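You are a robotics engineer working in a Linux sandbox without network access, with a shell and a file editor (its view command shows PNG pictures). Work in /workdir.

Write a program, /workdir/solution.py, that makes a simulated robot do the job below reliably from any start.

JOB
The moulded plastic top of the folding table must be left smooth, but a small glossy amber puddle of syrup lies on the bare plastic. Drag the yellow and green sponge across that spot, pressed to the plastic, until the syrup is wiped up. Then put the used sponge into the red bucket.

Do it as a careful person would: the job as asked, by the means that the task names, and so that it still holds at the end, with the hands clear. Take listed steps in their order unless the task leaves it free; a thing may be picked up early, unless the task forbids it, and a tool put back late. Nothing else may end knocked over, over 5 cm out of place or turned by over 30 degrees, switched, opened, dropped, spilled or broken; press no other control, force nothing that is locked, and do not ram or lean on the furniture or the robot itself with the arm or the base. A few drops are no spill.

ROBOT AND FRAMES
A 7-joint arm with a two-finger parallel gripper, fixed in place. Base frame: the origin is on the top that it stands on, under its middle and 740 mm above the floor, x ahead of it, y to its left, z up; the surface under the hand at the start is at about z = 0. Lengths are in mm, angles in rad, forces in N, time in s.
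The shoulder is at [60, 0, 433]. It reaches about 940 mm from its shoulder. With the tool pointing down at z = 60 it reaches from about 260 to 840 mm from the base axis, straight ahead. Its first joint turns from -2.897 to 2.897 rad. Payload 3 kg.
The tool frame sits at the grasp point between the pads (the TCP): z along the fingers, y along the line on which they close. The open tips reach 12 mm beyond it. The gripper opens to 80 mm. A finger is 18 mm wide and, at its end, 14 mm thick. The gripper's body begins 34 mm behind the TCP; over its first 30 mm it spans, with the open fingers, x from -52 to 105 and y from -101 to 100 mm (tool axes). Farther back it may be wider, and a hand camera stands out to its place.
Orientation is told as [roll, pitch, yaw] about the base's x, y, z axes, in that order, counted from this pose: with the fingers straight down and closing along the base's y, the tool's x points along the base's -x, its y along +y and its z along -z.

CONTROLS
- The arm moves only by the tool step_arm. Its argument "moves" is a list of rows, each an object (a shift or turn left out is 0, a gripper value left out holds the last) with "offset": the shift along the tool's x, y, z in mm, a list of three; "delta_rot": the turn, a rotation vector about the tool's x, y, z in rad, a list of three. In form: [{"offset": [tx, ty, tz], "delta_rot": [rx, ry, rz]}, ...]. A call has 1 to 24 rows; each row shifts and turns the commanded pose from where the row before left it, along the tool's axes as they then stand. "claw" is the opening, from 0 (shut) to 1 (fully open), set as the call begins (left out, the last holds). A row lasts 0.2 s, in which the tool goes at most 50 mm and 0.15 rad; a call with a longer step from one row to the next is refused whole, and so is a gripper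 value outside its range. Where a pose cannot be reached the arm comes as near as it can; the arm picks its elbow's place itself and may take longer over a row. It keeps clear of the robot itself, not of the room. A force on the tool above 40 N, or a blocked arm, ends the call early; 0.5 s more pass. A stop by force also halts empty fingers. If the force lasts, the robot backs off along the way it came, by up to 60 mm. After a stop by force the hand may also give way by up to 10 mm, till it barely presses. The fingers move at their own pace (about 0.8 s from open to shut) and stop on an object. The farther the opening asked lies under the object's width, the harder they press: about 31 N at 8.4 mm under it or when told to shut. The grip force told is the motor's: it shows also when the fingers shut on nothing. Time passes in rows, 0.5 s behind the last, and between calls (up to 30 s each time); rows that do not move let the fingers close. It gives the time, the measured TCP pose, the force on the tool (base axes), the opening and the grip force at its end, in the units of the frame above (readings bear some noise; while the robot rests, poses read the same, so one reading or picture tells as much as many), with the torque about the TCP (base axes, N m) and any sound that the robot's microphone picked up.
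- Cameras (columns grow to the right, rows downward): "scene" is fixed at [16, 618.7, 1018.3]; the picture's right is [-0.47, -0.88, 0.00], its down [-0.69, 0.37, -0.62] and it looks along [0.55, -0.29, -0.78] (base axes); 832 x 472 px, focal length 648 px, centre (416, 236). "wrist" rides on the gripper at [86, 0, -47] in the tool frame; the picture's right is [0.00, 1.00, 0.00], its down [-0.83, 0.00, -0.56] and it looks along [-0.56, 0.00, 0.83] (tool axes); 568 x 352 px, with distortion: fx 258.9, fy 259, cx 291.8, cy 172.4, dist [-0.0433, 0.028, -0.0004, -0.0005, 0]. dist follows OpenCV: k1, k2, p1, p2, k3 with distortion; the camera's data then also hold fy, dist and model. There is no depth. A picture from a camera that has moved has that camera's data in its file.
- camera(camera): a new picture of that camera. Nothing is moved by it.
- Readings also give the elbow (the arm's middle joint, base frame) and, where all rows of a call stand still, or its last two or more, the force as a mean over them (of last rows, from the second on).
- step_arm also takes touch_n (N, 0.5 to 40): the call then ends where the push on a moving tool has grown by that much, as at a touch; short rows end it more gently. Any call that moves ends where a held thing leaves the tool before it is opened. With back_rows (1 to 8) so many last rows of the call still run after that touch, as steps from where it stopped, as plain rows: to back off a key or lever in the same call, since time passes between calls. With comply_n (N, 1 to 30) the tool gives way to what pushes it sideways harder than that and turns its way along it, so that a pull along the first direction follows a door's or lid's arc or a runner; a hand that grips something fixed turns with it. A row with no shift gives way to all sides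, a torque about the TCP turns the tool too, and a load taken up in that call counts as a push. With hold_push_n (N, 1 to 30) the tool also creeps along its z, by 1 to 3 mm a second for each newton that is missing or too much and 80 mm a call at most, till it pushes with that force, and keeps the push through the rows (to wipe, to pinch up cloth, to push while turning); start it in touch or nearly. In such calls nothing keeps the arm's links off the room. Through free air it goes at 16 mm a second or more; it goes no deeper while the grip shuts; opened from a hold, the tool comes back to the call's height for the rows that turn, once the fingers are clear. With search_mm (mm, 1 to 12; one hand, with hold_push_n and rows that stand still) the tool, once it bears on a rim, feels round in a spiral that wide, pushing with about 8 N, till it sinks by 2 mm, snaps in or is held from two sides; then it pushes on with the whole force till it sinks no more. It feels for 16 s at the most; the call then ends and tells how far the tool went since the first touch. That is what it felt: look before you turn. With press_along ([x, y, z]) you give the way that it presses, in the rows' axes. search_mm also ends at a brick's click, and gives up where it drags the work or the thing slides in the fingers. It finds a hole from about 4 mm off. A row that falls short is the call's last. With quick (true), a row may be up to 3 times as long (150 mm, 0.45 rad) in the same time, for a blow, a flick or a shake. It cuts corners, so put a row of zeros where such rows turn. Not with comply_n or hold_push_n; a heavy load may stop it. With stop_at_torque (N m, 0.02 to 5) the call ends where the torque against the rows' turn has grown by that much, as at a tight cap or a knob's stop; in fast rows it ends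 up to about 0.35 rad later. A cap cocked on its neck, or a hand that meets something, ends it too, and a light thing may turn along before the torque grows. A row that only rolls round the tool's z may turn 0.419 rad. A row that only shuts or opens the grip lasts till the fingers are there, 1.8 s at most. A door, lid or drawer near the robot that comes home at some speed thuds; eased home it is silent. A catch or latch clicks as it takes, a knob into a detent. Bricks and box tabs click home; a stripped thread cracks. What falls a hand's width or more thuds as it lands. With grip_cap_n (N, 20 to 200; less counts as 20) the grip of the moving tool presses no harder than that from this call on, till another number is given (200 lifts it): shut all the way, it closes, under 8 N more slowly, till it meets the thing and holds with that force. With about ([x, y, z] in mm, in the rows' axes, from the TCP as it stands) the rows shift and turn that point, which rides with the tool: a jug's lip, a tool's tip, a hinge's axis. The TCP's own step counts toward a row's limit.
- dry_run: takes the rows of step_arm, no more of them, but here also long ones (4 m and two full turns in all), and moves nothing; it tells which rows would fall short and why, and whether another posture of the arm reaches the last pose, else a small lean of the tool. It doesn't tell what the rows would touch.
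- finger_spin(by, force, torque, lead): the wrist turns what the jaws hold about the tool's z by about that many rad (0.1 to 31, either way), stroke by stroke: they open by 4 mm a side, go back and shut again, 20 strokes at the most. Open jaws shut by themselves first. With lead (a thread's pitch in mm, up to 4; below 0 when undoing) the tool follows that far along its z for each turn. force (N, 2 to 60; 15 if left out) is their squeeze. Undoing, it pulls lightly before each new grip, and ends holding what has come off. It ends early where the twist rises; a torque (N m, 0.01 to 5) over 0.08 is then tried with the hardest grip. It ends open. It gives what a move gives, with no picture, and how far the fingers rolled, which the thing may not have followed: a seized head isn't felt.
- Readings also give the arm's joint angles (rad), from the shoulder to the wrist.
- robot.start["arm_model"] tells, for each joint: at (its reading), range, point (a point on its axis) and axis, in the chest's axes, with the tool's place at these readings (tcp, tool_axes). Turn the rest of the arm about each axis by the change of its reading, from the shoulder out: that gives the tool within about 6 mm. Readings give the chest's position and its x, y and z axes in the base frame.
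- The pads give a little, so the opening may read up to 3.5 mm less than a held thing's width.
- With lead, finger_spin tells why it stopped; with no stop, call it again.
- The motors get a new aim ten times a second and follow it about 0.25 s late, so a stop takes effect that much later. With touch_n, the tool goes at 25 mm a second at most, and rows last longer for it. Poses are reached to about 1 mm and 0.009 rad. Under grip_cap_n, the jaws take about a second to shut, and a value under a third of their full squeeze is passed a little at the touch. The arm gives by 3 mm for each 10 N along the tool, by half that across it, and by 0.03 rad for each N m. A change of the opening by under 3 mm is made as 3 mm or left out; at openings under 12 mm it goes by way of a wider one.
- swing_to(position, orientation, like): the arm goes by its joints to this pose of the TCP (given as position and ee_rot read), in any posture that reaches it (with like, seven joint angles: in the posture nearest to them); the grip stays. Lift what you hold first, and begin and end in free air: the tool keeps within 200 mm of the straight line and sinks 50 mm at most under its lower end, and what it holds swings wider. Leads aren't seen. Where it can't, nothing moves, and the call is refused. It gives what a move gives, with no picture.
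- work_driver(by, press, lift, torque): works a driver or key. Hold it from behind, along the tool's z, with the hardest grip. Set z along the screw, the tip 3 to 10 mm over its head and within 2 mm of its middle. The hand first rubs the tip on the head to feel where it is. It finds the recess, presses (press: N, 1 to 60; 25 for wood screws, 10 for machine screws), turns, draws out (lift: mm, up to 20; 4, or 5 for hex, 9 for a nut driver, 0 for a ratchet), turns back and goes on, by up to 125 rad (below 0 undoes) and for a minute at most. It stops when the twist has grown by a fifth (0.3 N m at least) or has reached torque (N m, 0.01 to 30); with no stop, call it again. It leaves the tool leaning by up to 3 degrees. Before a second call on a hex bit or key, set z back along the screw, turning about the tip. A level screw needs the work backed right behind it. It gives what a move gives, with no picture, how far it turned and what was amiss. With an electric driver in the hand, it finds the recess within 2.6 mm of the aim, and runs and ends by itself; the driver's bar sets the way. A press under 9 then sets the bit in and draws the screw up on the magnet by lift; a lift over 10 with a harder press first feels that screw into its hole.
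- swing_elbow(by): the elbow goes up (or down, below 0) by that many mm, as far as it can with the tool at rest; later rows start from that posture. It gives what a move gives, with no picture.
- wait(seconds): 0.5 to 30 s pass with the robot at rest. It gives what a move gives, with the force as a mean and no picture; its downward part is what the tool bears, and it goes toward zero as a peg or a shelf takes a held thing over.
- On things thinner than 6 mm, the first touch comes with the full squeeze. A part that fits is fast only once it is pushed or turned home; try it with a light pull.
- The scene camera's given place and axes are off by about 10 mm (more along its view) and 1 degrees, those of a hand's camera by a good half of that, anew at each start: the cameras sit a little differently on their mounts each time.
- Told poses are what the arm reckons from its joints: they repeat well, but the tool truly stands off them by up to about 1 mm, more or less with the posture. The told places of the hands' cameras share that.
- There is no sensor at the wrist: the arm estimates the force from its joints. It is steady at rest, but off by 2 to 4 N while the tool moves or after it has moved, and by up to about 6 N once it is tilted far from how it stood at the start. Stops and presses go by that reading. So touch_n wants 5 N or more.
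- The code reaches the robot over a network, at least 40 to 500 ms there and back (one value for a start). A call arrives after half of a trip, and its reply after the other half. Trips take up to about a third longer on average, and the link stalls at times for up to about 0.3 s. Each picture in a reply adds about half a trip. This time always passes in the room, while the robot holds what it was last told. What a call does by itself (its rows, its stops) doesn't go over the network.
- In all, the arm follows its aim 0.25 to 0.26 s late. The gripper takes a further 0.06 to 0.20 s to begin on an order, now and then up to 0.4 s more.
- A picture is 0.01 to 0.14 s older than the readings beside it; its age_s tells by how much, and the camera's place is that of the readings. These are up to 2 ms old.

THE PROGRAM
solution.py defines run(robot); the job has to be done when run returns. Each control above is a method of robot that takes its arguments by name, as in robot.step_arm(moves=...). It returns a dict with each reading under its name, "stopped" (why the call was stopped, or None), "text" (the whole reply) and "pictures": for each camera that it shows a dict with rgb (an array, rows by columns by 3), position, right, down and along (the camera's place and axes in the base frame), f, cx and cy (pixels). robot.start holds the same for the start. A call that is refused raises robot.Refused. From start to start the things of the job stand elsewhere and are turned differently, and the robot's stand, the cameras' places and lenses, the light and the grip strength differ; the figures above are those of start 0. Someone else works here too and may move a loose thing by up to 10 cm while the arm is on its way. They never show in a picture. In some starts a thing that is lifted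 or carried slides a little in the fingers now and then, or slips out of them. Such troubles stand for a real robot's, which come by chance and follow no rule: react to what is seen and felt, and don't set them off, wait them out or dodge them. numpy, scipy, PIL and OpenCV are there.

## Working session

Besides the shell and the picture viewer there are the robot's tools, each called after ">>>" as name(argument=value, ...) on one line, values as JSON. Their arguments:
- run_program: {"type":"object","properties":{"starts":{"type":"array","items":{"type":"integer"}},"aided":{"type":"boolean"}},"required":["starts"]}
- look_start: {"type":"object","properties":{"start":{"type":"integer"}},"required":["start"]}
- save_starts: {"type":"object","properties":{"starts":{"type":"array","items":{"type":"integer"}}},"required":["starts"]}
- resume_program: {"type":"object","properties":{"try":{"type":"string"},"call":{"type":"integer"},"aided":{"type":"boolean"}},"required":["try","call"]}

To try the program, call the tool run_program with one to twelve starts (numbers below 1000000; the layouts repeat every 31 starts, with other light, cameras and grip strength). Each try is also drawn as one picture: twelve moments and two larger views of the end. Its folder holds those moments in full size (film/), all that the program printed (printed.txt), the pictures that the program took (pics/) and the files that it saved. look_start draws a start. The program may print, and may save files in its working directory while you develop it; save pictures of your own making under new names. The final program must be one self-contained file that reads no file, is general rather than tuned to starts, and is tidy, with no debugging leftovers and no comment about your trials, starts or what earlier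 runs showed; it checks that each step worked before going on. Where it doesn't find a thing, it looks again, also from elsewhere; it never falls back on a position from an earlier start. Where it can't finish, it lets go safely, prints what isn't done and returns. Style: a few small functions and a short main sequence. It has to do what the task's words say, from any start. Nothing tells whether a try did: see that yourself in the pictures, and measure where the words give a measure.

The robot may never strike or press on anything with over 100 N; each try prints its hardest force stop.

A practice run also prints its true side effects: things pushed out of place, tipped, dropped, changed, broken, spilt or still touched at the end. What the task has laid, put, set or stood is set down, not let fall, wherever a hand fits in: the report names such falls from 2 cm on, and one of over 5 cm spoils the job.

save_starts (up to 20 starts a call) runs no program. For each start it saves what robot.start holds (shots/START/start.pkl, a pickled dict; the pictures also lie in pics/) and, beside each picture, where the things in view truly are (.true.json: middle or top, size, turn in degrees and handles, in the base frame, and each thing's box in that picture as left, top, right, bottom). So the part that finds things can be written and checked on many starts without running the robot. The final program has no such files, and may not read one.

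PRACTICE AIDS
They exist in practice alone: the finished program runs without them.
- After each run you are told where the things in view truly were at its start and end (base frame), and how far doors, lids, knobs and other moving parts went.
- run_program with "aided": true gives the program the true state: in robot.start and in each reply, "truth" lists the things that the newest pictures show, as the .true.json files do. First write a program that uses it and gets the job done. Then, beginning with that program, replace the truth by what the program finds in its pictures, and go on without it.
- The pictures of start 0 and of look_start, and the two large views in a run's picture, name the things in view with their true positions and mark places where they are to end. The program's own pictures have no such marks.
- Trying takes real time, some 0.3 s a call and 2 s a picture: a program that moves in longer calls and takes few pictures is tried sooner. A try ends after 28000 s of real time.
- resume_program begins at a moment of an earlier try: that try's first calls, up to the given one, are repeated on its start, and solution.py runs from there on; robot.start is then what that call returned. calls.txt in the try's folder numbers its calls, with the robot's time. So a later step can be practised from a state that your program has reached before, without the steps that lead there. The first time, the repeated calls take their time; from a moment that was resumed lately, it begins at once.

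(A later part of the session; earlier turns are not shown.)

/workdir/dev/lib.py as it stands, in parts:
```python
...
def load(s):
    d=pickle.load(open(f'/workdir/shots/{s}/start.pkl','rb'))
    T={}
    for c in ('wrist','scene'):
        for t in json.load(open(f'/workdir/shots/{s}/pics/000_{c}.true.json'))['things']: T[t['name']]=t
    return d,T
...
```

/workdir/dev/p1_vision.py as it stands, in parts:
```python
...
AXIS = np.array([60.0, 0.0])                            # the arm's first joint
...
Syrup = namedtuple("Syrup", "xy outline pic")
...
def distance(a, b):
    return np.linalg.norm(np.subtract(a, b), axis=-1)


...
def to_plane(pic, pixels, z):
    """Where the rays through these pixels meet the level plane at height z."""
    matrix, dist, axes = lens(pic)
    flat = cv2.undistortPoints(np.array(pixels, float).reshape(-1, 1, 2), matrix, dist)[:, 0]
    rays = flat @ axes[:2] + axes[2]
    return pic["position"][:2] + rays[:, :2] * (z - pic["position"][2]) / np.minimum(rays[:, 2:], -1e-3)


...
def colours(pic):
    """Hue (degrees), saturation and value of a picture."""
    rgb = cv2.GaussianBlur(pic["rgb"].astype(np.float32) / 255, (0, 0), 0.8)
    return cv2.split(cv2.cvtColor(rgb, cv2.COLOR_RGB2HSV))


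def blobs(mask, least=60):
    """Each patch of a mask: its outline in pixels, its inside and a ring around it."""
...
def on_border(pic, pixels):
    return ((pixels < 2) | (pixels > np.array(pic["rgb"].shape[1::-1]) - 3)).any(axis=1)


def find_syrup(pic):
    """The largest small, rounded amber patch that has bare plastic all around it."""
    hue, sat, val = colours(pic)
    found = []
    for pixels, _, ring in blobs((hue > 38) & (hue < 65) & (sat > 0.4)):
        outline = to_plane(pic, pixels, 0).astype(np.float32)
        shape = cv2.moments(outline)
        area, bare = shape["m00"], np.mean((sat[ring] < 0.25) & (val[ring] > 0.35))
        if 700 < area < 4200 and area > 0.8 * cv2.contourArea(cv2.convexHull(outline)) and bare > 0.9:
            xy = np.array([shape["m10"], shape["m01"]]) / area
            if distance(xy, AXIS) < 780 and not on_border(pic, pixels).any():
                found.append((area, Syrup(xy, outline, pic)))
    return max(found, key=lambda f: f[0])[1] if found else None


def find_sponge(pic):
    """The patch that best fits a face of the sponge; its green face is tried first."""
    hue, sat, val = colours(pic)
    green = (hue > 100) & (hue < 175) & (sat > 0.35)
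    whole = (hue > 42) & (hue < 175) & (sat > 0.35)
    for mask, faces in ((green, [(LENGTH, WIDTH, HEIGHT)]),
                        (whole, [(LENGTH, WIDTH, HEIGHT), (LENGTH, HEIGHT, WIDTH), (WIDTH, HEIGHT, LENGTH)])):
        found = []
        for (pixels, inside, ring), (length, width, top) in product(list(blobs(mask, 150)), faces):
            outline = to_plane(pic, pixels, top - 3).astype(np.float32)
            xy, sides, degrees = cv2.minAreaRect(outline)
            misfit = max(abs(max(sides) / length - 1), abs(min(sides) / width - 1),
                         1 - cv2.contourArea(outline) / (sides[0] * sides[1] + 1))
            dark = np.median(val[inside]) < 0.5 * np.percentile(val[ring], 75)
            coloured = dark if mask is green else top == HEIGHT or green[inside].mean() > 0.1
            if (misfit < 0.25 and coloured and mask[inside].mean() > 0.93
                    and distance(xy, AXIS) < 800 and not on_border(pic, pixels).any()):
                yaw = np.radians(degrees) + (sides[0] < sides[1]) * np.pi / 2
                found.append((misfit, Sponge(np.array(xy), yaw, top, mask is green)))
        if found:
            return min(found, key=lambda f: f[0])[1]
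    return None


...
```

```bash
cd /workdir && cat dev/p2_act.py
```

```text
def flattened(pic, grid):
    """The logarithm of the colours that the picture shows at a grid of places on the table."""
    pixels = to_pixels(pic, grid.reshape(-1, 2), 0).astype(np.float32).reshape(grid.shape)
    rgb = cv2.remap(pic["rgb"], pixels, None, cv2.INTER_LINEAR, borderMode=cv2.BORDER_REPLICATE)
    return np.log(cv2.GaussianBlur(rgb.astype(np.float32), (0, 0), 1.5) + 10)


def residue(pic, plan):
    """Places that are amber now and were bare plastic or syrup before the wiping."""
    grid = plan.syrup.xy + np.dstack(np.mgrid[-115:116, -115:116])
    off = distance(grid, plan.syrup.xy)
    before, after = (flattened(p, grid) @ [0, 1, -1] for p in (plan.syrup.pic, pic))
    before, after = (amber - np.median(amber[(off > 45) & (off < 80)]) for amber in (before, after))
    other = cv2.dilate(((abs(before) > 0.07) & (off > 50)).astype(np.uint8), np.ones((11, 11)))
    return grid[(after > 0.12) & (other == 0) & (off < 115) & (distance(grid, plan.rest) > 72)]


def sponge_in_bucket(pic, bucket):
    """Whether enough of the bucket's floor is covered by something that is not red."""
    grid = np.mgrid[-90:91:3, -90:91:3].reshape(2, -1).T
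    pixels = to_pixels(pic, bucket.xy + grid[distance(grid, 0) < 90], HEIGHT).round().astype(int)
    columns, rows = pixels[~on_border(pic, pixels)].T
    red, green, _ = cv2.GaussianBlur(pic["rgb"], (0, 0), 1.5)[rows, columns].T.astype(float)
    return 9 * np.sum(green > 0.75 * red + 1) > 1000


def from_stand(xy):
    return np.linalg.norm(np.maximum(np.maximum(STAND[0] - xy, xy - STAND[1]), 0), axis=-1)


def free_spot(pic, syrup, keep_off):
    """Bare plastic on the robot's side of the syrup, with room for the hand all round."""
    grid = syrup.xy + np.dstack(np.mgrid[-400:61:2, -200:201:2]) @ sides(heading(syrup.xy - AXIS))
    seen = flattened(pic, grid)
    seen -= np.median(seen[abs(distance(grid, syrup.xy) - 55) < 5], axis=0)
    bare = (np.ptp(seen, axis=2) < 0.14) & (abs(seen.mean(axis=2)) < 0.45)
    sponge = find_sponge(pic)
    for thing, radius in ((syrup, 45), (sponge, 75)):
        if thing:
            bare |= distance(grid, thing.xy) < radius
    bare = cv2.medianBlur(bare.astype(np.uint8), 5)
    room = 2 * cv2.distanceTransform(np.pad(bare, 1), cv2.DIST_L2, 5)[1:-1, 1:-1]
    margin = np.min([room - 55, from_stand(grid) - 120, distance(grid, syrup.xy) - 105,
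                     distance(grid, keep_off) - 255], axis=0)
    return grid.reshape(-1, 2)[margin.argmax()] if margin.max() > -10 else None


# ---------------------------------------------------------------- moving

def to_polar(pose):
    """A pose as reach, bearing, z, roll, pitch and the wrist's twist, inside its range."""
    arm = np.subtract(pose[:2], AXIS)
    twist = (pose[5] - heading(arm) + 0.75 * np.pi) % (2 * np.pi) - 0.75 * np.pi
    return np.array([np.linalg.norm(arm), heading(arm), *pose[2:5], twist])


def reachable(polar):
    """The pose, moved outward if the arm cannot fold tightly enough for it."""
    reach, _, z, _, pitch, twist = polar
    out, up = sides(pitch * np.cos(twist)) @ WRIST
    least = np.sqrt(max(FOLDED ** 2 - (z + up - SHOULDER_Z) ** 2, 0)) - out
    return np.array([max(reach, least), *polar[1:]])


def to_frame(polar):
    reach, bearing, z, roll, pitch, twist = polar
    turn = Rotation.from_euler("xyz", [roll, pitch, bearing + twist]) * Rotation.from_euler("y", np.pi)
    return np.array([*(AXIS + reach * unit(bearing)), z]), turn


def path_rows(start, end, step):
    """Rows for step_arm from one pose to another, going round the arm's axis."""
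    path = np.linspace(to_polar(start), to_polar(end), 60)
    path[1:] = [reachable(polar) for polar in path[1:]]
    reach, bearing, z, roll, pitch, twist = np.diff(path, axis=0, prepend=path[:1]).T
    length = np.linalg.norm([reach, bearing * path[:, 0], z], axis=0)
    count = np.cumsum(np.maximum(length / step, (abs(bearing + twist) + abs(roll) + abs(pitch)) / 0.13))
    frames = [to_frame([np.interp(n, count, values) for values in path.T])
              for n in np.linspace(0, count[-1], int(count[-1]) + 2)]
    return [{"offset": turn.inv().apply(next_place - place).tolist(),
             "delta_rot": (turn.inv() * next_turn).as_rotvec().tolist()}
            for (place, turn), (next_place, next_turn) in zip(frames, frames[1:])]


def at_height(pose, z):
    return [*pose[:2], z, *pose[3:]]


def upright(xy, z, yaw):
    """A pose with the fingers down; close to the base they lean as much as the wrist's joint needs."""
    lean, twist = np.clip((255 - distance(xy, AXIS)) / 400, 0, 0.16), yaw - heading(xy - AXIS)
    return [*xy, z, lean * np.sin(twist), lean * np.cos(twist), yaw]


class Arm:
    """The robot, its newest readings, and what is known about its hand and the things."""

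    def __init__(self, robot):
        self.robot, self.now = robot, robot.start
        self.mount = np.zeros(6)
        self.sponge = None
        self.last_place = {}

    @property
    def pose(self):
        return np.array([*self.now["position"], *self.now["ee_rot"]])

    @property
    def gripping(self):
        return self.now["finger_gap"] > 3 and self.now["gripper_force"] > 2

    def off(self, pose):
        """How far the hand is from a pose, with a turn counted at 130 mm from the TCP."""
        (place, turn), (goal, goal_turn) = to_frame(to_polar(self.pose)), to_frame(reachable(to_polar(pose)))
        return max(distance(place, goal), 130 * (turn.inv() * goal_turn).magnitude())

    def move(self, pose, step=45, **options):
        """Move to a pose; tells why the arm stopped early, if it did."""
        for _ in range(8):
            rows = path_rows(self.pose, pose, step) + [{}]
            self.now = self.robot.step_arm(moves=rows[:24], **options)
            stopped = self.now["stopped"]
            if self.sponge and not self.gripping:
                self.grip(OPEN)
                raise Slipped("the sponge slipped out of the fingers")
            still_held = stopped and "left the tool" in stopped and self.gripping
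            if not still_held and (stopped or len(rows) <= 24):
                break
        return stopped

    def go(self, *poses, step=45):
        """Move through the poses in free air, and make sure that each is reached."""
        for pose in poses:
            for _ in range(2):
                if self.off(pose) > 3 and self.move(pose, step):
                    raise Failure(f"the arm was {self.now['stopped']}")
            if self.off(pose) > 15:
                raise Failure("a place is out of the arm's reach")

    def raise_elbow(self):
        """Bring the elbow back on top if it has drifted sideways, as it does close to the base."""
        joints = self.now["joint angles"]
        if max(abs(joints[2]), abs(joints[4])) > 0.45:
            self.now = self.robot.swing_elbow(by=300)

    def travel(self, pose, over=CLEAR_Z):
        """Go up, across and down to a pose."""
        for end in (self.pose, pose):
            self.go(at_height(end, max(end[2], over)))
            self.raise_elbow()
        self.go(pose)

    def lower(self, pose, z, touch=6):
        """Go slowly down to a pose at height z, or until a touch; tells whether the hand got there."""
        return not self.move(at_height(pose, z), step=4, touch_n=touch) and self.pose[2] < z + 4

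    def grip(self, opening):
        if self.sponge:
            self.last_place["sponge"], self.sponge = self.pose[:2], None
        self.now = self.robot.step_arm(moves=[{}] * 3, claw=opening / OPEN)

    def picture(self):
        return remounted(self.robot.camera(camera="wrist")["pictures"]["wrist"], self.mount)

    def look_down(self, xy, twist=0.0, z=CLEAR_Z):
        """A picture from nearly straight above a place on the table."""
        reach, bearing = np.clip(distance(xy, AXIS), 230, 600), heading(xy - AXIS)
        self.travel([*(AXIS + reach * unit(bearing) + 45 * unit(bearing + twist)), z, 0, 0.35, bearing + twist])
        return self.picture()

    def look_out(self, xy):
        """A picture from high up that takes in the whole rim of a bucket at that place."""
        reach, bearing = np.clip(distance(xy, AXIS) - 25, 350, 745), heading(xy - AXIS)
        self.travel([*(AXIS + reach * unit(bearing)), HIGH_Z, 0, 0, bearing])
        return self.picture()


# ---------------------------------------------------------------- finding

FINDERS = {"syrup": find_syrup, "sponge": find_sponge, "bucket": find_bucket}


def guesses(arm, name):
    """Places worth a close look: the last one known, then what wider views show."""
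    if name in arm.last_place:
        yield arm.last_place[name]
    for bearing in (None, 0, 0.8, 1.6, 0.4, -0.8, -1.6):
        if bearing is not None:
            arm.travel([*(AXIS + 380 * unit(bearing)), HIGH_Z + 40, 0, 0.25, bearing])
        pics = arm.robot.camera(camera="scene")["pictures"]["scene"], arm.picture()
        yield from [thing.xy for thing in map(FINDERS[name], pics) if thing]


def locate(arm, name):
    """A thing as the hand camera sees it from close by."""
    find, look = FINDERS[name], arm.look_out if name == "bucket" else arm.look_down
    for xy in guesses(arm, name):
        thing = find(look(xy))
        if thing and distance(thing.xy, xy) > 45:
            thing = find(look(thing.xy))
        if thing:
            arm.last_place[name] = thing.xy
            return thing
    raise Failure(f"the {name} was not found")


def calibrate(arm, spot):
    """Measure how the hand camera sits on its mount, from several views of the table around a spot."""
    pics, way = [arm.picture()], unit(heading(spot - AXIS))
    for back, twist, z in ((120, -1.2, CLEAR_Z), (0, 0.3, HIGH_Z), (60, 1.7, CLEAR_Z), (170, 0.4, 340),
                           (0, 2.8, 370), (100, -0.5, 380)):
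        pics.append(arm.look_down(spot - back * way, twist, z))
        error = mount_error(pics) if len(pics) > 4 else None
        if error is not None:
            arm.mount = error
            return
    raise Failure("the hand camera could not be calibrated")


def survey(arm):
    """Find the things, the place where the bucket will be in reach, and one for the sponge to wait."""
    for camera, (name, find) in product(("wrist", "scene"), FINDERS.items()):
        thing = find(arm.robot.start["pictures"][camera])
        if thing:
            arm.last_place[name] = thing.xy
    calibrate(arm, locate(arm, "syrup").xy)
    syrup, home = locate(arm, "syrup"), locate(arm, "bucket").xy
    way = heading(home - syrup.xy)
    line = home - np.arange(0, 500)[:, None] * unit(way)
    near = line[np.argmax(distance(line, AXIS) < REACH_IN_R)]
    for back in (200, 130):
        rest = free_spot(arm.look_down(syrup.xy - back * unit(way), z=400), syrup, near)
        if rest is not None:
            return Plan(syrup, home, near, way, rest)
    raise Failure("there is no free place to lay the sponge")


# ---------------------------------------------------------------- the sponge

def hand_room(arm, xy, yaw):
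    """How far the upright hand stays from the stand and the bucket (0 if the wrist can't turn so)."""
    body = [(x, y) for x in (-32, 32) for y in range(-102, 103, 6)]
    camera = [(x, y) for x in range(-105, 56, 8) for y in (-30, 0, 30)]
    points = xy + np.array(body + camera) @ sides(yaw)
    if not -1.6 < to_polar([*xy, 0, 0, 0, yaw])[5] < 3.2:
        return 0
    return min(from_stand(points).min(), distance(points, arm.last_place["bucket"]).min() - RIM_R - 20)


def pull_clear(arm, sponge, goal):
    """Draw the sponge out of a tight place with the shut fingertips, pressing where it cannot roll."""
    away = unit(heading(goal - sponge.xy))
    xy = sponge.xy + ([12, -14] * (sides(sponge.yaw) @ away)) @ sides(sponge.yaw)
    yaw = max(np.arange(0, 2 * np.pi, 0.1), key=lambda yaw: hand_room(arm, xy, yaw))
    if hand_room(arm, xy, yaw) < 4:
        raise Failure("the hand does not fit in beside the sponge")
    shift = np.clip(distance(goal, sponge.xy), 30, 90) * away
    arm.grip(0)
    pose = upright(xy, sponge.top + 30, yaw)
    arm.travel(pose)
    arm.lower(pose, sponge.top + 6)
    arm.move(upright(xy + shift, arm.pose[2], yaw), step=8)
    arm.go(at_height(arm.pose, sponge.top + 60))
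    arm.grip(OPEN)
    arm.last_place["sponge"] = sponge.xy + shift


def take_sponge(arm, plan, offset=0):
    """Grip the sponge across its width, `offset` from its middle toward the camera, and lift it a little."""
    blocked = False
    for _ in range(7):
        sponge = locate(arm, "sponge")
        shift = offset * (sponge.top < LENGTH)
        xy, yaw = max(((sponge.xy - shift * unit(yaw), yaw) for yaw in (sponge.yaw, sponge.yaw + np.pi)),
                      key=lambda g: min(hand_room(arm, *g), 15) + np.cos(g[1] - heading(g[0] - AXIS)))
        if blocked or hand_room(arm, xy, yaw) < 8:
            pull_clear(arm, sponge, plan.rest)
            blocked = False
            continue
        arm.travel([*xy, sponge.top + 50, 0, 0.2, yaw])
        close = find_sponge(arm.picture())
        if (not close or any(abs(sides(yaw) @ (close.xy - sponge.xy)) > [15, 7])
                or abs(np.sin(close.yaw - sponge.yaw)) > 0.12):
            continue
        pose = upright(xy + (close.xy - sponge.xy) / 2, sponge.top + 20, yaw)
        arm.go(pose)
        blocked = not arm.lower(pose, sponge.top - GRIP_DEPTH)
        if not blocked:
            arm.grip(SQUEEZE * (WIDTH if sponge.top == HEIGHT else HEIGHT))
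            if arm.gripping:
                arm.sponge = sponge
                arm.go(at_height(pose, sponge.top - GRIP_DEPTH + LIFT), step=15)
                return
            arm.grip(OPEN)
    raise Failure("the sponge could not be gripped")


def lay_sponge(arm, plan):
    """Carry the sponge to its waiting place, set it down and let go."""
    z = arm.sponge.top - GRIP_DEPTH
    pose = upright(plan.rest, z + LIFT, plan.way)
    arm.travel(pose, over=z + LIFT if arm.pose[2] < z + 2 * LIFT else CLEAR_Z + z)
    arm.lower(pose, z - 4)
    arm.grip(OPEN)


def wipe(arm, plan, marks):
    """Drag the pressed sponge over the marks, sideways to the bucket.

    A stroke pushes a bead of syrup ahead of it, so the first two end just past the marks
    and the next begins on that bead. Long strokes to and fro then take up the film.
    """
    axes, z = sides(plan.way), arm.pose[2]
    along, across = axes @ marks.T
    middle, farthest = (along.min() + along.max()) / 2, axes[0] @ arm.last_place["bucket"] - RIM_R - 70
    right, left = across.min() - 38, across.max() + 38
    drags = ([(0, right), (0, left - 62)],
             [(0, left), (0, right + 62)],
             [(0, right), (0, left), (-12, left), (-12, right), (12, right), (12, left), (0, left), (0, right)])
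    arm.go([*plan.rest, *arm.pose[2:]], upright(plan.rest, z, plan.way), step=30)
    for drag in drags:
        start, *places = ([min(middle + lane, farthest), side] @ axes for lane, side in drag)
        arm.go([*start, z, 0, 0, plan.way], step=30)
        arm.raise_elbow()
        arm.lower(arm.pose, LOWEST_Z)
        for xy in places:
            if arm.move([*xy, arm.pose[2], 0, 0, plan.way], step=10, hold_push_n=WIPE_N) or arm.pose[2] < LOWEST_Z:
                break
        arm.go(at_height(arm.pose, z), step=15)


def clean_table(arm, plan):
    """Wipe, lay the sponge aside and look, until no syrup shows."""
    marks = plan.syrup.outline
    for _ in range(6):
        try:
            take_sponge(arm, plan)
            if not arm.sponge.green_up:
                raise Failure("the sponge does not lie on its soft side")
            wipe(arm, plan, marks)
            lay_sponge(arm, plan)
        except Slipped:
            continue
        marks = residue(arm.look_down(plan.syrup.xy), plan)
        if len(marks) < 6:
            return
    raise Failure("syrup is still left after wiping")


# ---------------------------------------------------------------- the bucket

def slide_bucket(arm, plan, goal):
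    """Pinch the near side of the rim and slide the bucket over the table to the goal."""
    inward = RIM_R * unit(plan.way)
    for tries_left in range(4, -1, -1):
        bucket = locate(arm, "bucket")
        if distance(bucket.xy, goal) < 20:
            return
        if not tries_left:
            raise Failure("the bucket could not be slid to its place")
        start, end = bucket.xy - inward, goal - inward
        lean = np.clip((max(distance([start, end], AXIS)) - 770) / 200, 0.12, 0.45)
        pose = [*start, RIM_Z + 25, -lean, 0, plan.way + np.pi / 2]
        arm.travel(pose)
        if arm.lower(pose, RIM_Z - 5):
            arm.grip(0)
            if arm.gripping:
                arm.move([*end, arm.pose[2], *pose[3:]], step=15)
                arm.last_place["bucket"] = arm.pose[:2] + inward
            arm.grip(OPEN)


def lower_into(arm):
    """Reach in with the hand leaning, so that the wrist clears the rim, and let go on the floor."""
    def above(xy):
        yaw = heading(xy - AXIS)
        return [*(xy - [26, 2] @ sides(yaw)), CLEAR_Z + top, 0, LEAN_IN, yaw]

    top, expected = arm.sponge.top, arm.last_place["bucket"]
    arm.travel(above(expected), over=CLEAR_Z + top)
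    bucket = find_bucket(arm.picture())
    if not bucket or distance(bucket.xy, expected) > 25:
        return
    pose = above(bucket.xy)
    floor = 3 + (top - GRIP_DEPTH) * np.cos(LEAN_IN) + (LENGTH / 2 + END_GRIP) * np.sin(LEAN_IN)
    arm.go(pose)
    arm.lower(pose, floor, touch=8)
    if arm.pose[2] < floor + 25:
        arm.grip(OPEN)
    arm.go(pose, step=30)


def put_in_bucket(arm, plan):
    """Bring the bucket near, take the sponge by one end, so that the other hangs low, and set it inside."""
    for _ in range(5):
        slide_bucket(arm, plan, plan.near)
        try:
            take_sponge(arm, plan, END_GRIP)
            lower_into(arm)
            if arm.sponge:
                lay_sponge(arm, plan)
        except Slipped:
            pass
        bucket = locate(arm, "bucket")
        if sponge_in_bucket(arm.look_down(bucket.xy, z=400), bucket):
            return
    raise Failure("the sponge could not be set into the bucket")


def put_bucket_back(arm, plan):
    slide_bucket(arm, plan, plan.home)


# ---------------------------------------------------------------- the job

def let_go(arm, plan):
    """Lay the sponge down if it is held, and draw the open hand up."""
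    if arm.sponge:
        with suppress(Failure, arm.robot.Refused):
            lay_sponge(arm, plan)
    with suppress(Failure, arm.robot.Refused):
        if arm.now["finger_gap"] < OPEN - 5:
            arm.grip(OPEN)
        arm.go(at_height(arm.pose, max(arm.pose[2], CLEAR_Z)))


def attempt(arm, plan, step, what):
    """Do one step of the job; where it fails, let go and say what is not done."""
    try:
        step(arm, plan)
        return True
    except (Failure, arm.robot.Refused) as trouble:
        print(f"Not done: {what} ({trouble}).")
        let_go(arm, plan)
        return False


def run(robot):
    arm = Arm(robot)
    try:
        plan = survey(arm)
    except (Failure, robot.Refused) as trouble:
        print(f"Not done: wiping up the syrup and putting the sponge away ({trouble}).")
        return
    if attempt(arm, plan, clean_table, "wiping up the syrup and putting the sponge away"):
        attempt(arm, plan, put_in_bucket, "putting the sponge into the bucket")
        attempt(arm, plan, put_bucket_back, "sliding the bucket back to its place")
```

```bash
cd /workdir && cat dev/p3_debug.py dev/mk.sh dev/key.sh dev/lg.sh dev/chk.py dev/t_vision.py dev/lib.py; ls runs | tail -20
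```

```text
# ======== DEBUG (development only)
import pickle as _pk, traceback as _tb
np.set_printoptions(suppress=True, linewidth=250, precision=1)
_LOG, _TXT = [], []
def _p(*a): _TXT.append(' '.join(map(str, a)))
class _Spy:
    def __init__(s, r): s.r = r; s.start = r.start; s.Refused = r.Refused; s.n = 0
    def __getattr__(s, name):
        def call(**kw):
            n = getattr(s.r, name)(**kw); s.n += 1
            o = {k: v for k, v in kw.items() if k != 'moves'}
            if name == 'camera':
                _LOG.append((s.n, n['pictures'][kw['camera']], n.get('truth')))
                tr = ['%s %s' % (t['name'][:3], t['centre'] if 'pivot' not in t else t['pivot']) + (' y%s t%s' % (t['yaw'], t['tilt']) if 'yaw' in t else '') for t in n.get('truth') or [] if t['name'] in ('sponge', 'bucket', 'bucket handle')]
                _p('  #%d pic[%d]' % (s.n, len(_LOG) - 1), kw['camera'][0], *tr)
            elif 'position' in n:
                heard = [l for l in n['text'].split('\n') if l.startswith('heard')]
                _p('  #%d t%.0f %dr' % (s.n, n['time_s'], len(kw.get('moves', []))), o or '', np.round(n['position']).astype(int), np.round(n['ee_rot'], 2).tolist(), 'F', np.round(n['ft_force']).astype(int), 'g%.0f/%.0f' % (n['finger_gap'], n['gripper_force']), 'q', np.array(n['joint angles'])[[2, 3, 4, 6]], 'e%d' % n['elbow'][2], 'SHORT' * ('short' in n['text']), (n['stopped'] or '').replace('the force on the tool changed by as much as was asked', 'touch')[:70].split(';')[0], *heard)
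            return n
        return call
def _wrap(name):
    f = globals()[name]
    def g(*a, **k):
        if a and isinstance(a[0], Arm): _p('>', name)
        try: r = f(*a, **k)
        except Failure as e:
            _p('!', name, e); raise
        if name == 'residue': _p('=', name, len(r))
        elif name in ('find_syrup', 'find_bucket'): _p('=', name, r and r.xy)
        elif name == 'find_sponge': _p('=', name, r and (r.xy, round(float(r.yaw), 2), r.top, r.green_up))
        elif name == 'mount_error':
            _p('=', name, None if r is None else (r[:3], np.degrees(r[3:]).round(2).tolist())); _LOG.append(('mount', r, None))
        elif r is not None: _p('=', name, r)
        return r
    globals()[name] = g
for _n in 'find_syrup find_sponge find_bucket mount_error residue sponge_in_bucket plan_places free_spot pull_clear take_sponge lay_sponge wipe slide_bucket lower_into clean_table put_in_bucket put_bucket_back let_go'.split():
    if _n in globals(): _wrap(_n)
FINDERS.update(syrup=find_syrup, sponge=find_sponge, bucket=find_bucket)
_run = run
def run(robot):
    try: _run(_Spy(robot))
    except Exception:
        _p(_tb.format_exc()); print(_tb.format_exc()[-300:])
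    finally:
        _pk.dump(_LOG, open('log.pkl', 'wb'))
        open('debug.txt', 'w').write('\n'.join(_TXT) + '\n')
cd /workdir; cat dev/p1_vision.py dev/p2_act.py dev/p3_debug.py > solution.py; python3 -c "import ast;ast.parse(open('solution.py').read())"
# key events of every start of a run
for d in /workdir/runs/$1_start*; do echo "-- $(basename $d): $(grep -c '' $d/debug.txt) lines; steps: $(grep '^>\|^!\|^= residue\|^= sponge_in' $d/debug.txt | sed 's/^> //; s/^= //; s/clean_table//; s/put_in_bucket/|/; s/put_bucket_back/|/; s/_sponge//; s/_bucket//' | tr '\n' ' ')"
grep 'SHORT\|heard\|stopped' $d/debug.txt | grep -v 'touch$\|touch $' | cut -c1-190 | head -6
grep -B1 "claw': 1.0" $d/debug.txt | grep 'touch_n.: 8' | cut -c1-170
done
# usage: lg.sh run from-pattern nlines
grep -v '^  File\|^    \|^Traceback' /workdir/runs/$1/debug.txt | sed -n "/$2/,\$p" | sed 's/ buc \[[^]]*245.0\]//; s/^  //; s/\.0\([],]\)/\1/g' | grep -v "hold_push" | head -n $3 | cut -c1-150
"""before/after crops of the wiped zone + calibration errors, for the runs given"""
import sys,pickle,re,numpy as np,cv2,glob
np.set_printoptions(suppress=True,precision=1,linewidth=200)
exec(open('dev/p1_vision.py').read()); exec(open('dev/p2_act.py').read())
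from PIL import Image
tiles=[]
for run_ in sorted(glob.glob('runs/%s_start*'%sys.argv[1]),key=lambda r:int(r.split('start')[1])):
    L=pickle.load(open(run_+'/log.pkl','rb')); txt=open(run_+'/debug.txt').read().split('\n')
    ms=[k for k,l in enumerate(L) if l[0]=='mount' and l[1] is not None]
    if not ms: continue
    err=L[ms[-1]][1]; es=[];eb=[]
    for l in L:
        if l[0]=='mount' or 'dist' not in l[1] or not l[2]: continue
        pic=remounted(l[1],err); T={t['name']:t for t in l[2]}
        s=find_sponge(pic); b=find_bucket(pic)
        if s and 'sponge' in T and T['sponge']['centre'][2]<18: es.append(distance(s.xy,T['sponge']['centre'][:2]))
        if b and 'bucket handle' in T: eb.append(distance(b.xy,T['bucket handle']['pivot'][:2]))
    print(run_,'sponge err',np.array(es),'bucket err',np.array(eb))
    last=None; ks=[]; spot=None
    for t in txt:
        m=re.search(r'pic\[(\d+)\]',t)
        if m: last=int(m.group(1))
        if t.startswith('= find_syrup [') and last is not None: k0=last
        if t.startswith('= residue'): ks.append((last,t.split()[-1]))
    s=find_syrup(remounted(L[k0][1],err))
    if not ks or not s: continue
    yaw=heading(s.xy-AXIS); axes=np.array([unit(yaw),unit(yaw+np.pi/2)])
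    g=np.mgrid[75:-75:-1,130:-130:-1].reshape(2,-1).T@axes+s.xy
    for k,n in [(k0,run_.split('start')[1])]+ks:
        pic=remounted(L[k][1],err)
        im=cv2.remap(pic['rgb'],to_pixels(pic,g,0).astype(np.float32).reshape(150,260,2),None,cv2.INTER_CUBIC)
        cv2.putText(im,('start ' if k==k0 else 'res ')+n,(3,14),0,0.45,(255,0,0),1); tiles.append(im)
while len(tiles)%6: tiles.append(tiles[0]*0)
Image.fromarray(np.vstack([np.hstack(tiles[k:k+6]) for k in range(0,len(tiles),6)])).save('pics/chk.png')
import sys,time
from lib import load
from p1_vision import *
np.set_printoptions(suppress=True,linewidth=200,precision=0)
for s in map(int,sys.argv[1:]):
    d,T=load(s); out=[]
    for cam in ('scene','wrist'):
        p=d['pictures'][cam]; t=time.time()
        sy,sp,b=find_syrup(p),find_sponge(p),find_bucket(p)
        out.append('%s sy %s sp %s b %s'%(cam,sy and (sy.xy,int(cv2.contourArea(sy.outline))),sp and (sp.xy-T['sponge']['centre'][:2],sp.top,sp.green_up),b and b.xy-T['bucket']['centre'][:2]))
    print(s,' | '.join(out).replace('array','').replace('dtype=float32',''))
import pickle, json, numpy as np, cv2
np.set_printoptions(suppress=True,linewidth=200,precision=2)
def load(s):
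    d=pickle.load(open(f'/workdir/shots/{s}/start.pkl','rb'))
    T={}
    for c in ('wrist','scene'):
        for t in json.load(open(f'/workdir/shots/{s}/pics/000_{c}.true.json'))['things']: T[t['name']]=t
    return d,T
def proj(p,X):
    X=np.asarray(X,float)-p['position']
    z=X@p['along']; x=X@p['right']/z; y=X@p['down']/z
    if 'dist' in p:
        k1,k2,p1,p2,k3=p['dist']; r=x*x+y*y; g=1+k1*r+k2*r*r+k3*r**3
        x,y=x*g+2*p1*x*y+p2*(r+2*x*x), y*g+p1*(r+2*y*y)+2*p2*x*y
    return np.stack([p['f']*x+p['cx'],p.get('fy',p['f'])*y+p['cy']],-1)
def top(p,z,x0=-300,x1=1200,y0=-1100,y1=1000,res=2):
    xs=np.arange(x1,x0,-res); ys=np.arange(y1,y0,-res)
    X=np.stack(np.meshgrid(xs,ys,indexing='ij')+(np.full((len(xs),len(ys)),z),),-1).astype(float)
    uv=proj(p,X).astype(np.float32)
    uv[(X-p['position'])@p['along']<10]=-1
    return cv2.remap(p['rgb'],uv[...,0],uv[...,1],cv2.INTER_LINEAR)
013_start11
014_start8
015_start10
015_start11
015_start12
015_start14
015_start22
015_start8
016_start10
016_start15
016_start16
016_start17
016_start18
016_start19
016_start20
016_start21
016_start53
016_start58
016_start7
016_start9
```

```bash
cd /workdir && cat dev/t_col.py; ls shots; ls runs/016_start21 runs/016_start21/pics | head -50; python3 dev/chk.py 016
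```

```text
import sys,pickle,glob,numpy as np,cv2
np.set_printoptions(suppress=True,precision=2,linewidth=200)
exec(open('dev/p1_vision.py').read()); exec(open('dev/p2_act.py').read())
seen=set()
def samp(pic,c,r,z,ch):
    g=np.mgrid[-r:r+1:2,-r:r+1:2].reshape(2,-1).T; g=g[distance(g,0)<=r]
    px=to_pixels(pic,c+g,z).round().astype(int); px=px[~on_border(pic,px)]
    return [np.percentile(x[px[:,1],px[:,0]],[3,50,97]) for x in ch] if len(px)>20 else None
for run_ in sorted(glob.glob('runs/0[01][0-9]_start*/log.pkl'),reverse=True):
    s=int(run_.split('start')[1].split('/')[0])
    if s in seen or int(run_[5:8])<9: continue
    seen.add(s)
    L=[l for l in pickle.load(open(run_,'rb')) if l[0]!='mount' and 'dist' in l[1]]
    pic=L[0][1]; h,sa,v=colours(pic)
    c=[(i.sum(),p,i,r) for p,i,r in blobs((h>38)&(h<75)&(sa>0.35),200) if abs(p.mean(0)-[285,115]).max()<60]
    _,p,i,r=max(c,key=lambda x:x[0]); e=cv2.erode(i.astype(np.uint8),np.ones((5,5)))>0
    out='%3d syrup h%s s%s ring s%s v%s'%(s,np.percentile(h[e],[3,97]).round(),np.percentile(sa[e],[3,50]),np.percentile(sa[r],[50,90]),np.percentile(v[r],[10]))
    for l in L:
        sp=find_sponge(l[1])
        if sp and l[1]['position'][2]<400:
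            a=samp(l[1],sp.xy,20,32,colours(l[1])); out+=' sponge h%s s%s v%.2f'%(a[0][[0,2]].round(),a[1][:1],a[2][1]); break
    print(out)
0
1
10
11
12
13
14
15
16
17
18
19
2
20
21
22
23
24
25
26
27
28
29
3
30
31
32
33
34
35
36
37
38
39
4
5
6
7
8
9
runs/016_start21:
calls.txt
debug.txt
film
film.png
log.pkl
pics
printed.txt
solution.py

runs/016_start21/pics:
000_scene.json
000_scene.png
000_wrist.json
000_wrist.png
002_wrist.json
002_wrist.png
003_scene.json
003_scene.png
004_wrist.json
004_wrist.png
005_wrist.json
005_wrist.png
007_scene.json
007_scene.png
008_wrist.json
008_wrist.png
010_wrist.json
010_wrist.png
013_scene.json
013_scene.png
014_wrist.json
014_wrist.png
016_wrist.json
016_wrist.png
018_wrist.json
018_wrist.png
021_scene.json
021_scene.png
022_wrist.json
022_wrist.png
024_wrist.json
024_wrist.png
027_scene.json
027_scene.png
028_wrist.json
028_wrist.png
030_wrist.json
030_wrist.png
032_wrist.json
runs/016_start7 sponge err [1.6 1.4 2.  1.3 1.7 1.  2. ] bucket err [3.3 5.8 5.2 2.7 3.1 1.6 4.4 1.9 2.6 1.8 5.8]
runs/016_start9 sponge err [3.  2.3 2.1 2.5 1.8 4.2 0.9 3.9] bucket err [2.2 1.9 1.6 4.8 1.7 2.6 1.9 1.8]
runs/016_start10 sponge err [2.  1.5 1.8 0.5 3.2 0.4 2.4] bucket err [2.7 2.7 0.7 3.2 0.5 1.6 0.5 2.7]
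runs/016_start15 sponge err [0.3 2.8 0.8 1.5 1.1 3.6 1.9 4.8] bucket err [2.2 2.1 2.9 6.3 2.8 3.1 2.8 1.5]
runs/016_start16 sponge err [0.2 1.2 0.8 0.8 0.7 0.5 0.5 0.2 0.6] bucket err [4.7 4.6 4.7 1.2 3.1 1.  2.1 1.  3.3]
runs/016_start17 sponge err [0.4 0.7 1.1 1.4 0.7 1.6 1.2 2.5] bucket err [0.5 0.7 0.7 4.3 0.8 1.2 0.9 5.9]
runs/016_start18 sponge err [0.7 3.2 1.3 0.6 1.  0.5 5.2 0.2 4.4] bucket err [0.8 0.4 1.7 5.3 1.7 2.6 1.6 0.9]
runs/016_start19 sponge err [1.5 0.1 1.1 1.5 1.1 0.8 0.8 1.3] bucket err [3.7 3.4 1.4 3.2 1.7 1.7 1.5 3.1]
runs/016_start20 sponge err [0.5 1.5 1.7 1.6 2.8 2.  2.2] bucket err [4.1 4.3 2.3 3.5 2.2 2.8 2.4 4.1]
runs/016_start53 sponge err [0.5 1.5 1.5 2.2 1.3 2.9 1.2 2.8] bucket err [7.3 1.5 3.1 5.5 3.1 4.  3.1 0.6]
runs/016_start58 sponge err [1.8 0.7 1.6 1.9 1.8 1.2 2.3 1.9] bucket err [3.5 2.7 1.9 3.7 2.  2.8 1.5 2.4]
```

View /workdir/pics/chk.png

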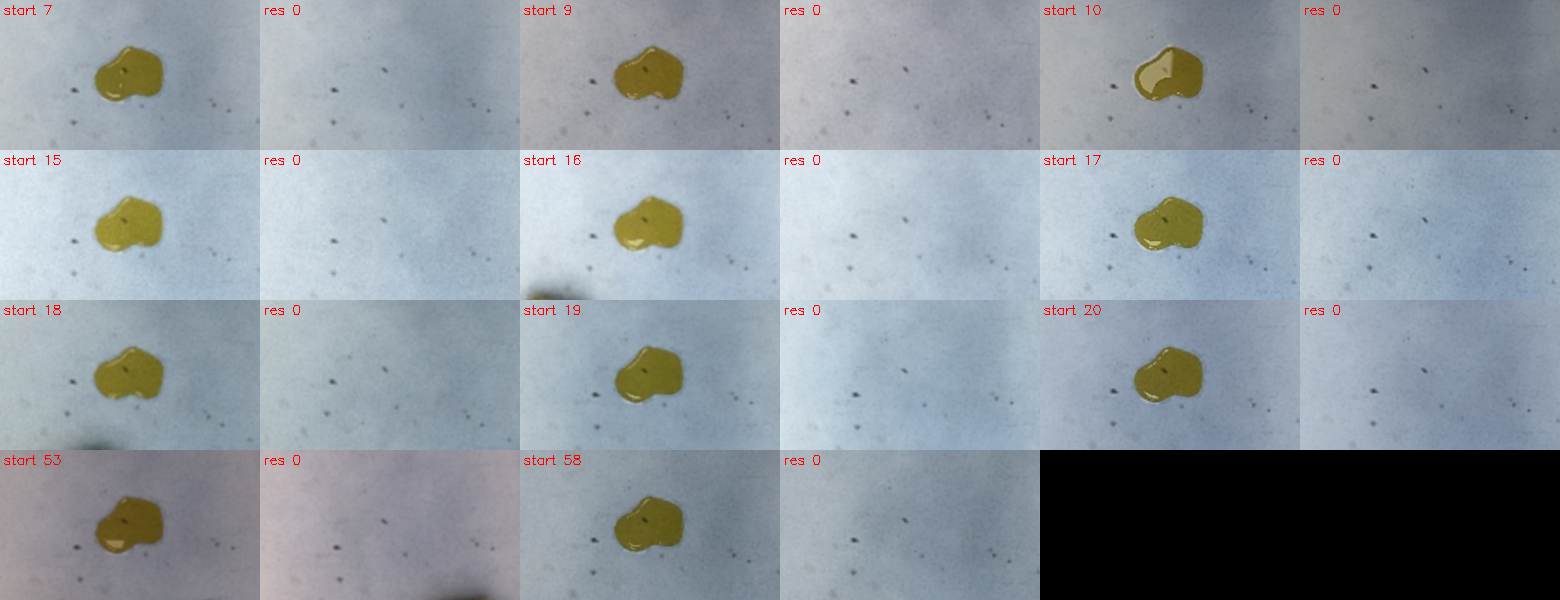

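View /workdir/runs/016_start21/pics/002_wrist.png

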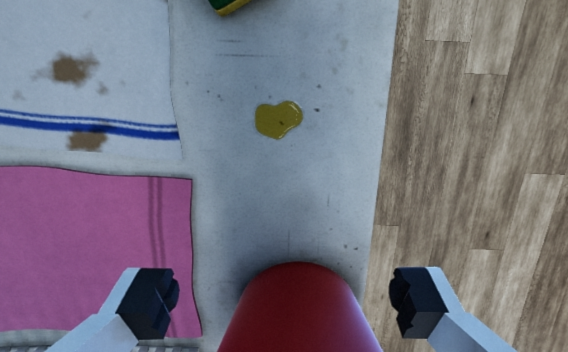

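View /workdir/runs/016_start21/pics/000_scene.png

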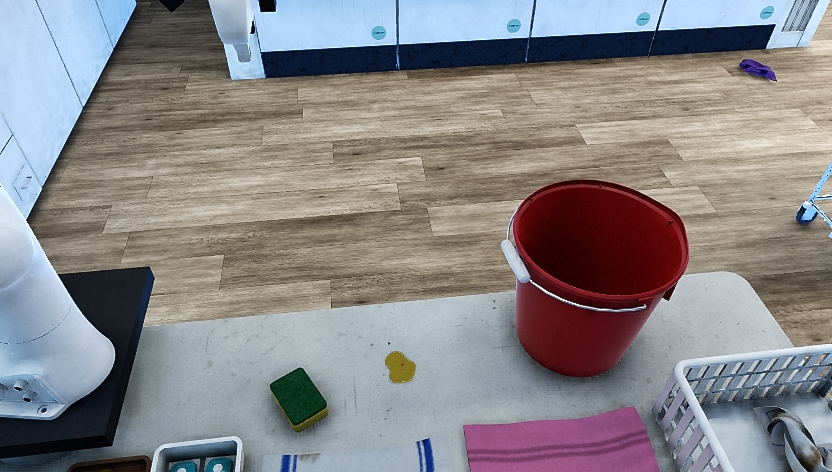

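```bash
cd /workdir && python3 - <<'EOF'
p='dev/p1_vision.py'
s=open(p).read()
a=s.index('def find_syrup'); b=s.index('def find_sponge')
s=s[:a]+'''def find_syrup(pic):
    """The largest small, rounded patch that is amber against bare plastic all around it."""
    hue, sat, val = colours(pic)
    found = []
    for pixels, inside, ring in blobs((hue > 35) & (hue < 80) & (sat > 0.37)):
        outline = to_plane(pic, pixels, 0).astype(np.float32)
        shape = cv2.moments(outline)
        area, hull = shape["m00"], cv2.contourArea(cv2.convexHull(outline))
        red, green, blue = np.median(pic["rgb"][inside], axis=0) / np.median(pic["rgb"][ring] + 1.0, axis=0)
        amber = green - blue > 0.65 * (red - blue) > 0.18
        bare = np.mean((sat[ring] < 0.45) & (val[ring] > 0.3)) > 0.9
        if amber and bare and 700 < area < 4200 and area > 0.7 * hull:
            xy = np.array([shape["m10"], shape["m01"]]) / area
            if distance(xy, AXIS) < 780 and not on_border(pic, pixels).any():
                found.append((area, Syrup(xy, outline, pic)))
    return max(found, key=lambda f: f[0])[1] if found else None


'''+s[b:]
open(p,'w').write(s)
EOF
cat runs/016_start21/pics/002_wrist.json | head -c 700; echo
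cat > dev/t_syr.py <<'EOF'
import sys,json,glob,numpy as np,cv2,os
from multiprocessing import Pool
from PIL import Image
np.set_printoptions(suppress=True,precision=0,linewidth=200)
exec(open('/workdir/dev/p1_vision.py').read())
def loadpic(f):
    j=json.load(open(f[:-4]+'.json')); 
    p={k:(np.array(v) if isinstance(v,list) else v) for k,v in j.items()}
    p['rgb']=np.array(Image.open(f).convert('RGB')); return p
def job(d):
    cv2.setNumThreads(1)
    R=[]
    for f in sorted(glob.glob(d+'/pics/*.png')):
        if not os.path.exists(f[:-4]+'.json'): continue
        s=find_syrup(loadpic(f)); R.append((os.path.basename(f),s and s.xy, s and cv2.contourArea(s.outline)))
    got=[r for r in R if r[1] is not None]
    if not got: return d+' NONE'
    m=np.median([r[1] for r in got],axis=0)
    return '%s %s n=%d first=%s bad=%s'%(d,m,len(got),''.join('x' if r[1] is not None else '.' for r in R[:14]),[(r[0],r[1],int(r[2])) for r in got if distance(r[1],m)>45])
if __name__=='__main__':
    ds=[d for a in sys.argv[1:] for d in sorted(glob.glob(a))]
    with Pool(4) as P:
        for l in P.imap(job,ds): print(l)
EOF
nproc; time python3 dev/t_syr.py 'runs/01*' 'runs/009*' 'shots/*'
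```

```text
{"position": [580.1, 16.4, 384.8], "right": [-0.033, 0.9995, 0.0014], "down": [0.9692, 0.0317, 0.2442], "along": [0.244, 0.0094, -0.9697], "f": 258.9, "cx": 291.8, "cy": 172.4, "fy": 259.0, "dist": [-0.0433, 0.028, -0.0004, -0.0005, 0], "model": "radial", "age_s": 0.043}
2
runs/010_start1 [  -4. -496.] n=10 first=x.xxxxxxx.xx.. bad=[]
runs/010_start13 [351. 277.] n=11 first=x.xxxxxxx..xxx bad=[]
runs/010_start27 [492.  -3.] n=22 first=xxxxxxxxx.xxxx bad=[]
runs/010_start3 [364. 342.] n=17 first=x.xxxxxxxxx.xx bad=[]
runs/010_start6 [433. 347.] n=11 first=xxxxxxxxx.xx.. bad=[]
runs/010_start8 [ 354. -425.] n=12 first=xxxxxxxxx..xxx bad=[]
runs/011_start13 NONE
runs/012_start11 [496.  -7.] n=11 first=xxxxxxxxx.xx.. bad=[]
runs/012_start13 [351. 277.] n=11 first=x.xxxxxxx..xxx bad=[]
runs/012_start22 [447. -46.] n=11 first=xxxxxxxxx.xx.. bad=[]
runs/012_start27 [494.  -3.] n=13 first=xxxxxxxxx.xx.x bad=[]
runs/012_start30 [355. 351.] n=10 first=x.xxxxxxx.xx.. bad=[]
runs/012_start8 [ 354. -425.] n=10 first=xxxxxxxxx..x bad=[]
runs/013_start11 NONE
runs/014_start8 NONE
runs/015_start10 [494. 492.] n=6 first=xxxxxx bad=[]
runs/015_start11 [496.  -8.] n=11 first=xxxxxxxxx.xx.. bad=[]
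runs/015_start12 [700.   3.] n=18 first=xxxxxxxxxxxxxx bad=[]
runs/015_start14 [653.  44.] n=11 first=xxxxxxxxx.xx.. bad=[]
runs/015_start22 [448. -46.] n=11 first=xxxxxxxxx.xx.. bad=[]
runs/015_start8 [ 354. -424.] n=11 first=xxxxxxxxx..xx. bad=[]
runs/016_start10 [496. 494.] n=11 first=xxxxxxxxx.xx.. bad=[]
runs/016_start15 [492. 426.] n=11 first=xxxxxxxxx.xx.. bad=[]
runs/016_start16 [427. 427.] n=11 first=xxxxxxxxx..xx. bad=[]
runs/016_start17 [654.  53.] n=12 first=xxxxxxxxx.xxx. bad=[]
runs/016_start18 [424. 497.] n=11 first=xxxxxxxxx.xx.. bad=[]
runs/016_start19 [642. -47.] n=10 first=xxxxxxxxx..x.. bad=[]
runs/016_start20 [487. 429.] n=8 first=xxxxxx..x..x.. bad=[]
runs/016_start21 [597.  -4.] n=25 first=xxxxxxxxxxxxxx bad=[]
runs/016_start53 [450. -49.] n=11 first=xxxxxxxxx.xx.. bad=[]
runs/016_start58 [492.   0.] n=11 first=xxxxxxxxx.xx.. bad=[]
runs/016_start7 [592.   1.] n=12 first=xxxxxxxxxx..xx bad=[('000_scene.png', array([610., -44.]), 2535)]
runs/016_start9 [423. 493.] n=12 first=xxxxxxxxx.xxx. bad=[]
runs/009_start1 [  -4. -496.] n=10 first=x.xxxxxxx.xx. bad=[]
runs/009_start2 [425. 427.] n=12 first=xxxxxxxxx.xxx. bad=[]
runs/009_start3 [364. 342.] n=17 first=x.xxxxxxxxx.xx bad=[]
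runs/009_start4 [656.  44.] n=11 first=xxxxxxxxx.xx.. bad=[]
runs/009_start5 [493. 423.] n=12 first=xxxxxxxxx.xxx. bad=[]
runs/009_start6 [433. 347.] n=11 first=xxxxxxxxx.xx bad=[]
shots/0 [435. 449.] n=1 first=x. bad=[]
shots/1 [  -7. -499.] n=1 first=x. bad=[]
shots/10 [497. 496.] n=2 first=xx bad=[]
shots/11 [492. -15.] n=2 first=xx bad=[]
shots/12 [705.  -1.] n=2 first=xx bad=[]
shots/13 [353. 315.] n=1 first=x. bad=[]
shots/14 [641.  42.] n=2 first=xx bad=[]
shots/15 [494. 427.] n=2 first=xx bad=[]
shots/16 [430. 435.] n=2 first=xx bad=[]
shots/17 [661.  52.] n=2 first=xx bad=[]
shots/18 [423. 496.] n=2 first=xx bad=[]
shots/19 [641. -48.] n=2 first=xx bad=[]
shots/2 [416. 428.] n=2 first=xx bad=[]
shots/20 [496. 428.] n=2 first=xx bad=[]
shots/21 [598.   6.] n=2 first=xx bad=[]
shots/22 [455. -40.] n=2 first=xx bad=[]
shots/23 [422. 424.] n=2 first=xx bad=[]
shots/24 [492. 430.] n=2 first=xx bad=[]
shots/25 [ 489. -427.] n=2 first=xx bad=[]
shots/26 [424. 426.] n=2 first=xx bad=[]
shots/27 [501.  -9.] n=2 first=xx bad=[]
shots/28 [500. 424.] n=2 first=xx bad=[]
shots/29 [594.  -8.] n=2 first=xx bad=[]
shots/3 [397. 325.] n=1 first=x. bad=[]
shots/30 [378. 362.] n=1 first=x. bad=[]
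shots/31 [419. 420.] n=2 first=xx bad=[]
shots/32 [  -4. -499.] n=2 first=xx bad=[]
shots/33 [425. 417.] n=2 first=xx bad=[]
shots/34 [365. 354.] n=2 first=xx bad=[]
shots/35 [672.  48.] n=2 first=xx bad=[]
shots/36 [495. 432.] n=2 first=xx bad=[]
shots/37 [409. 355.] n=2 first=xx bad=[]
shots/38 [601.  -2.] n=2 first=xx bad=[]
shots/39 [ 342. -429.] n=1 first=x. bad=[]
shots/4 [657.  47.] n=2 first=xx bad=[]
shots/5 [475. 423.] n=2 first=xx bad=[]
shots/6 [418. 336.] n=2 first=xx bad=[]
shots/7 [598. -22.] n=2 first=xx bad=[]
shots/8 [ 351. -433.] n=2 first=xx bad=[]
shots/9 [421. 487.] n=2 first=xx bad=[]
real	0m8.627s
user	0m12.415s
sys	0m2.969s
```

```bash
cd /workdir && sh dev/mk.sh && wc -l solution.py
```

```text
692 solution.py
```

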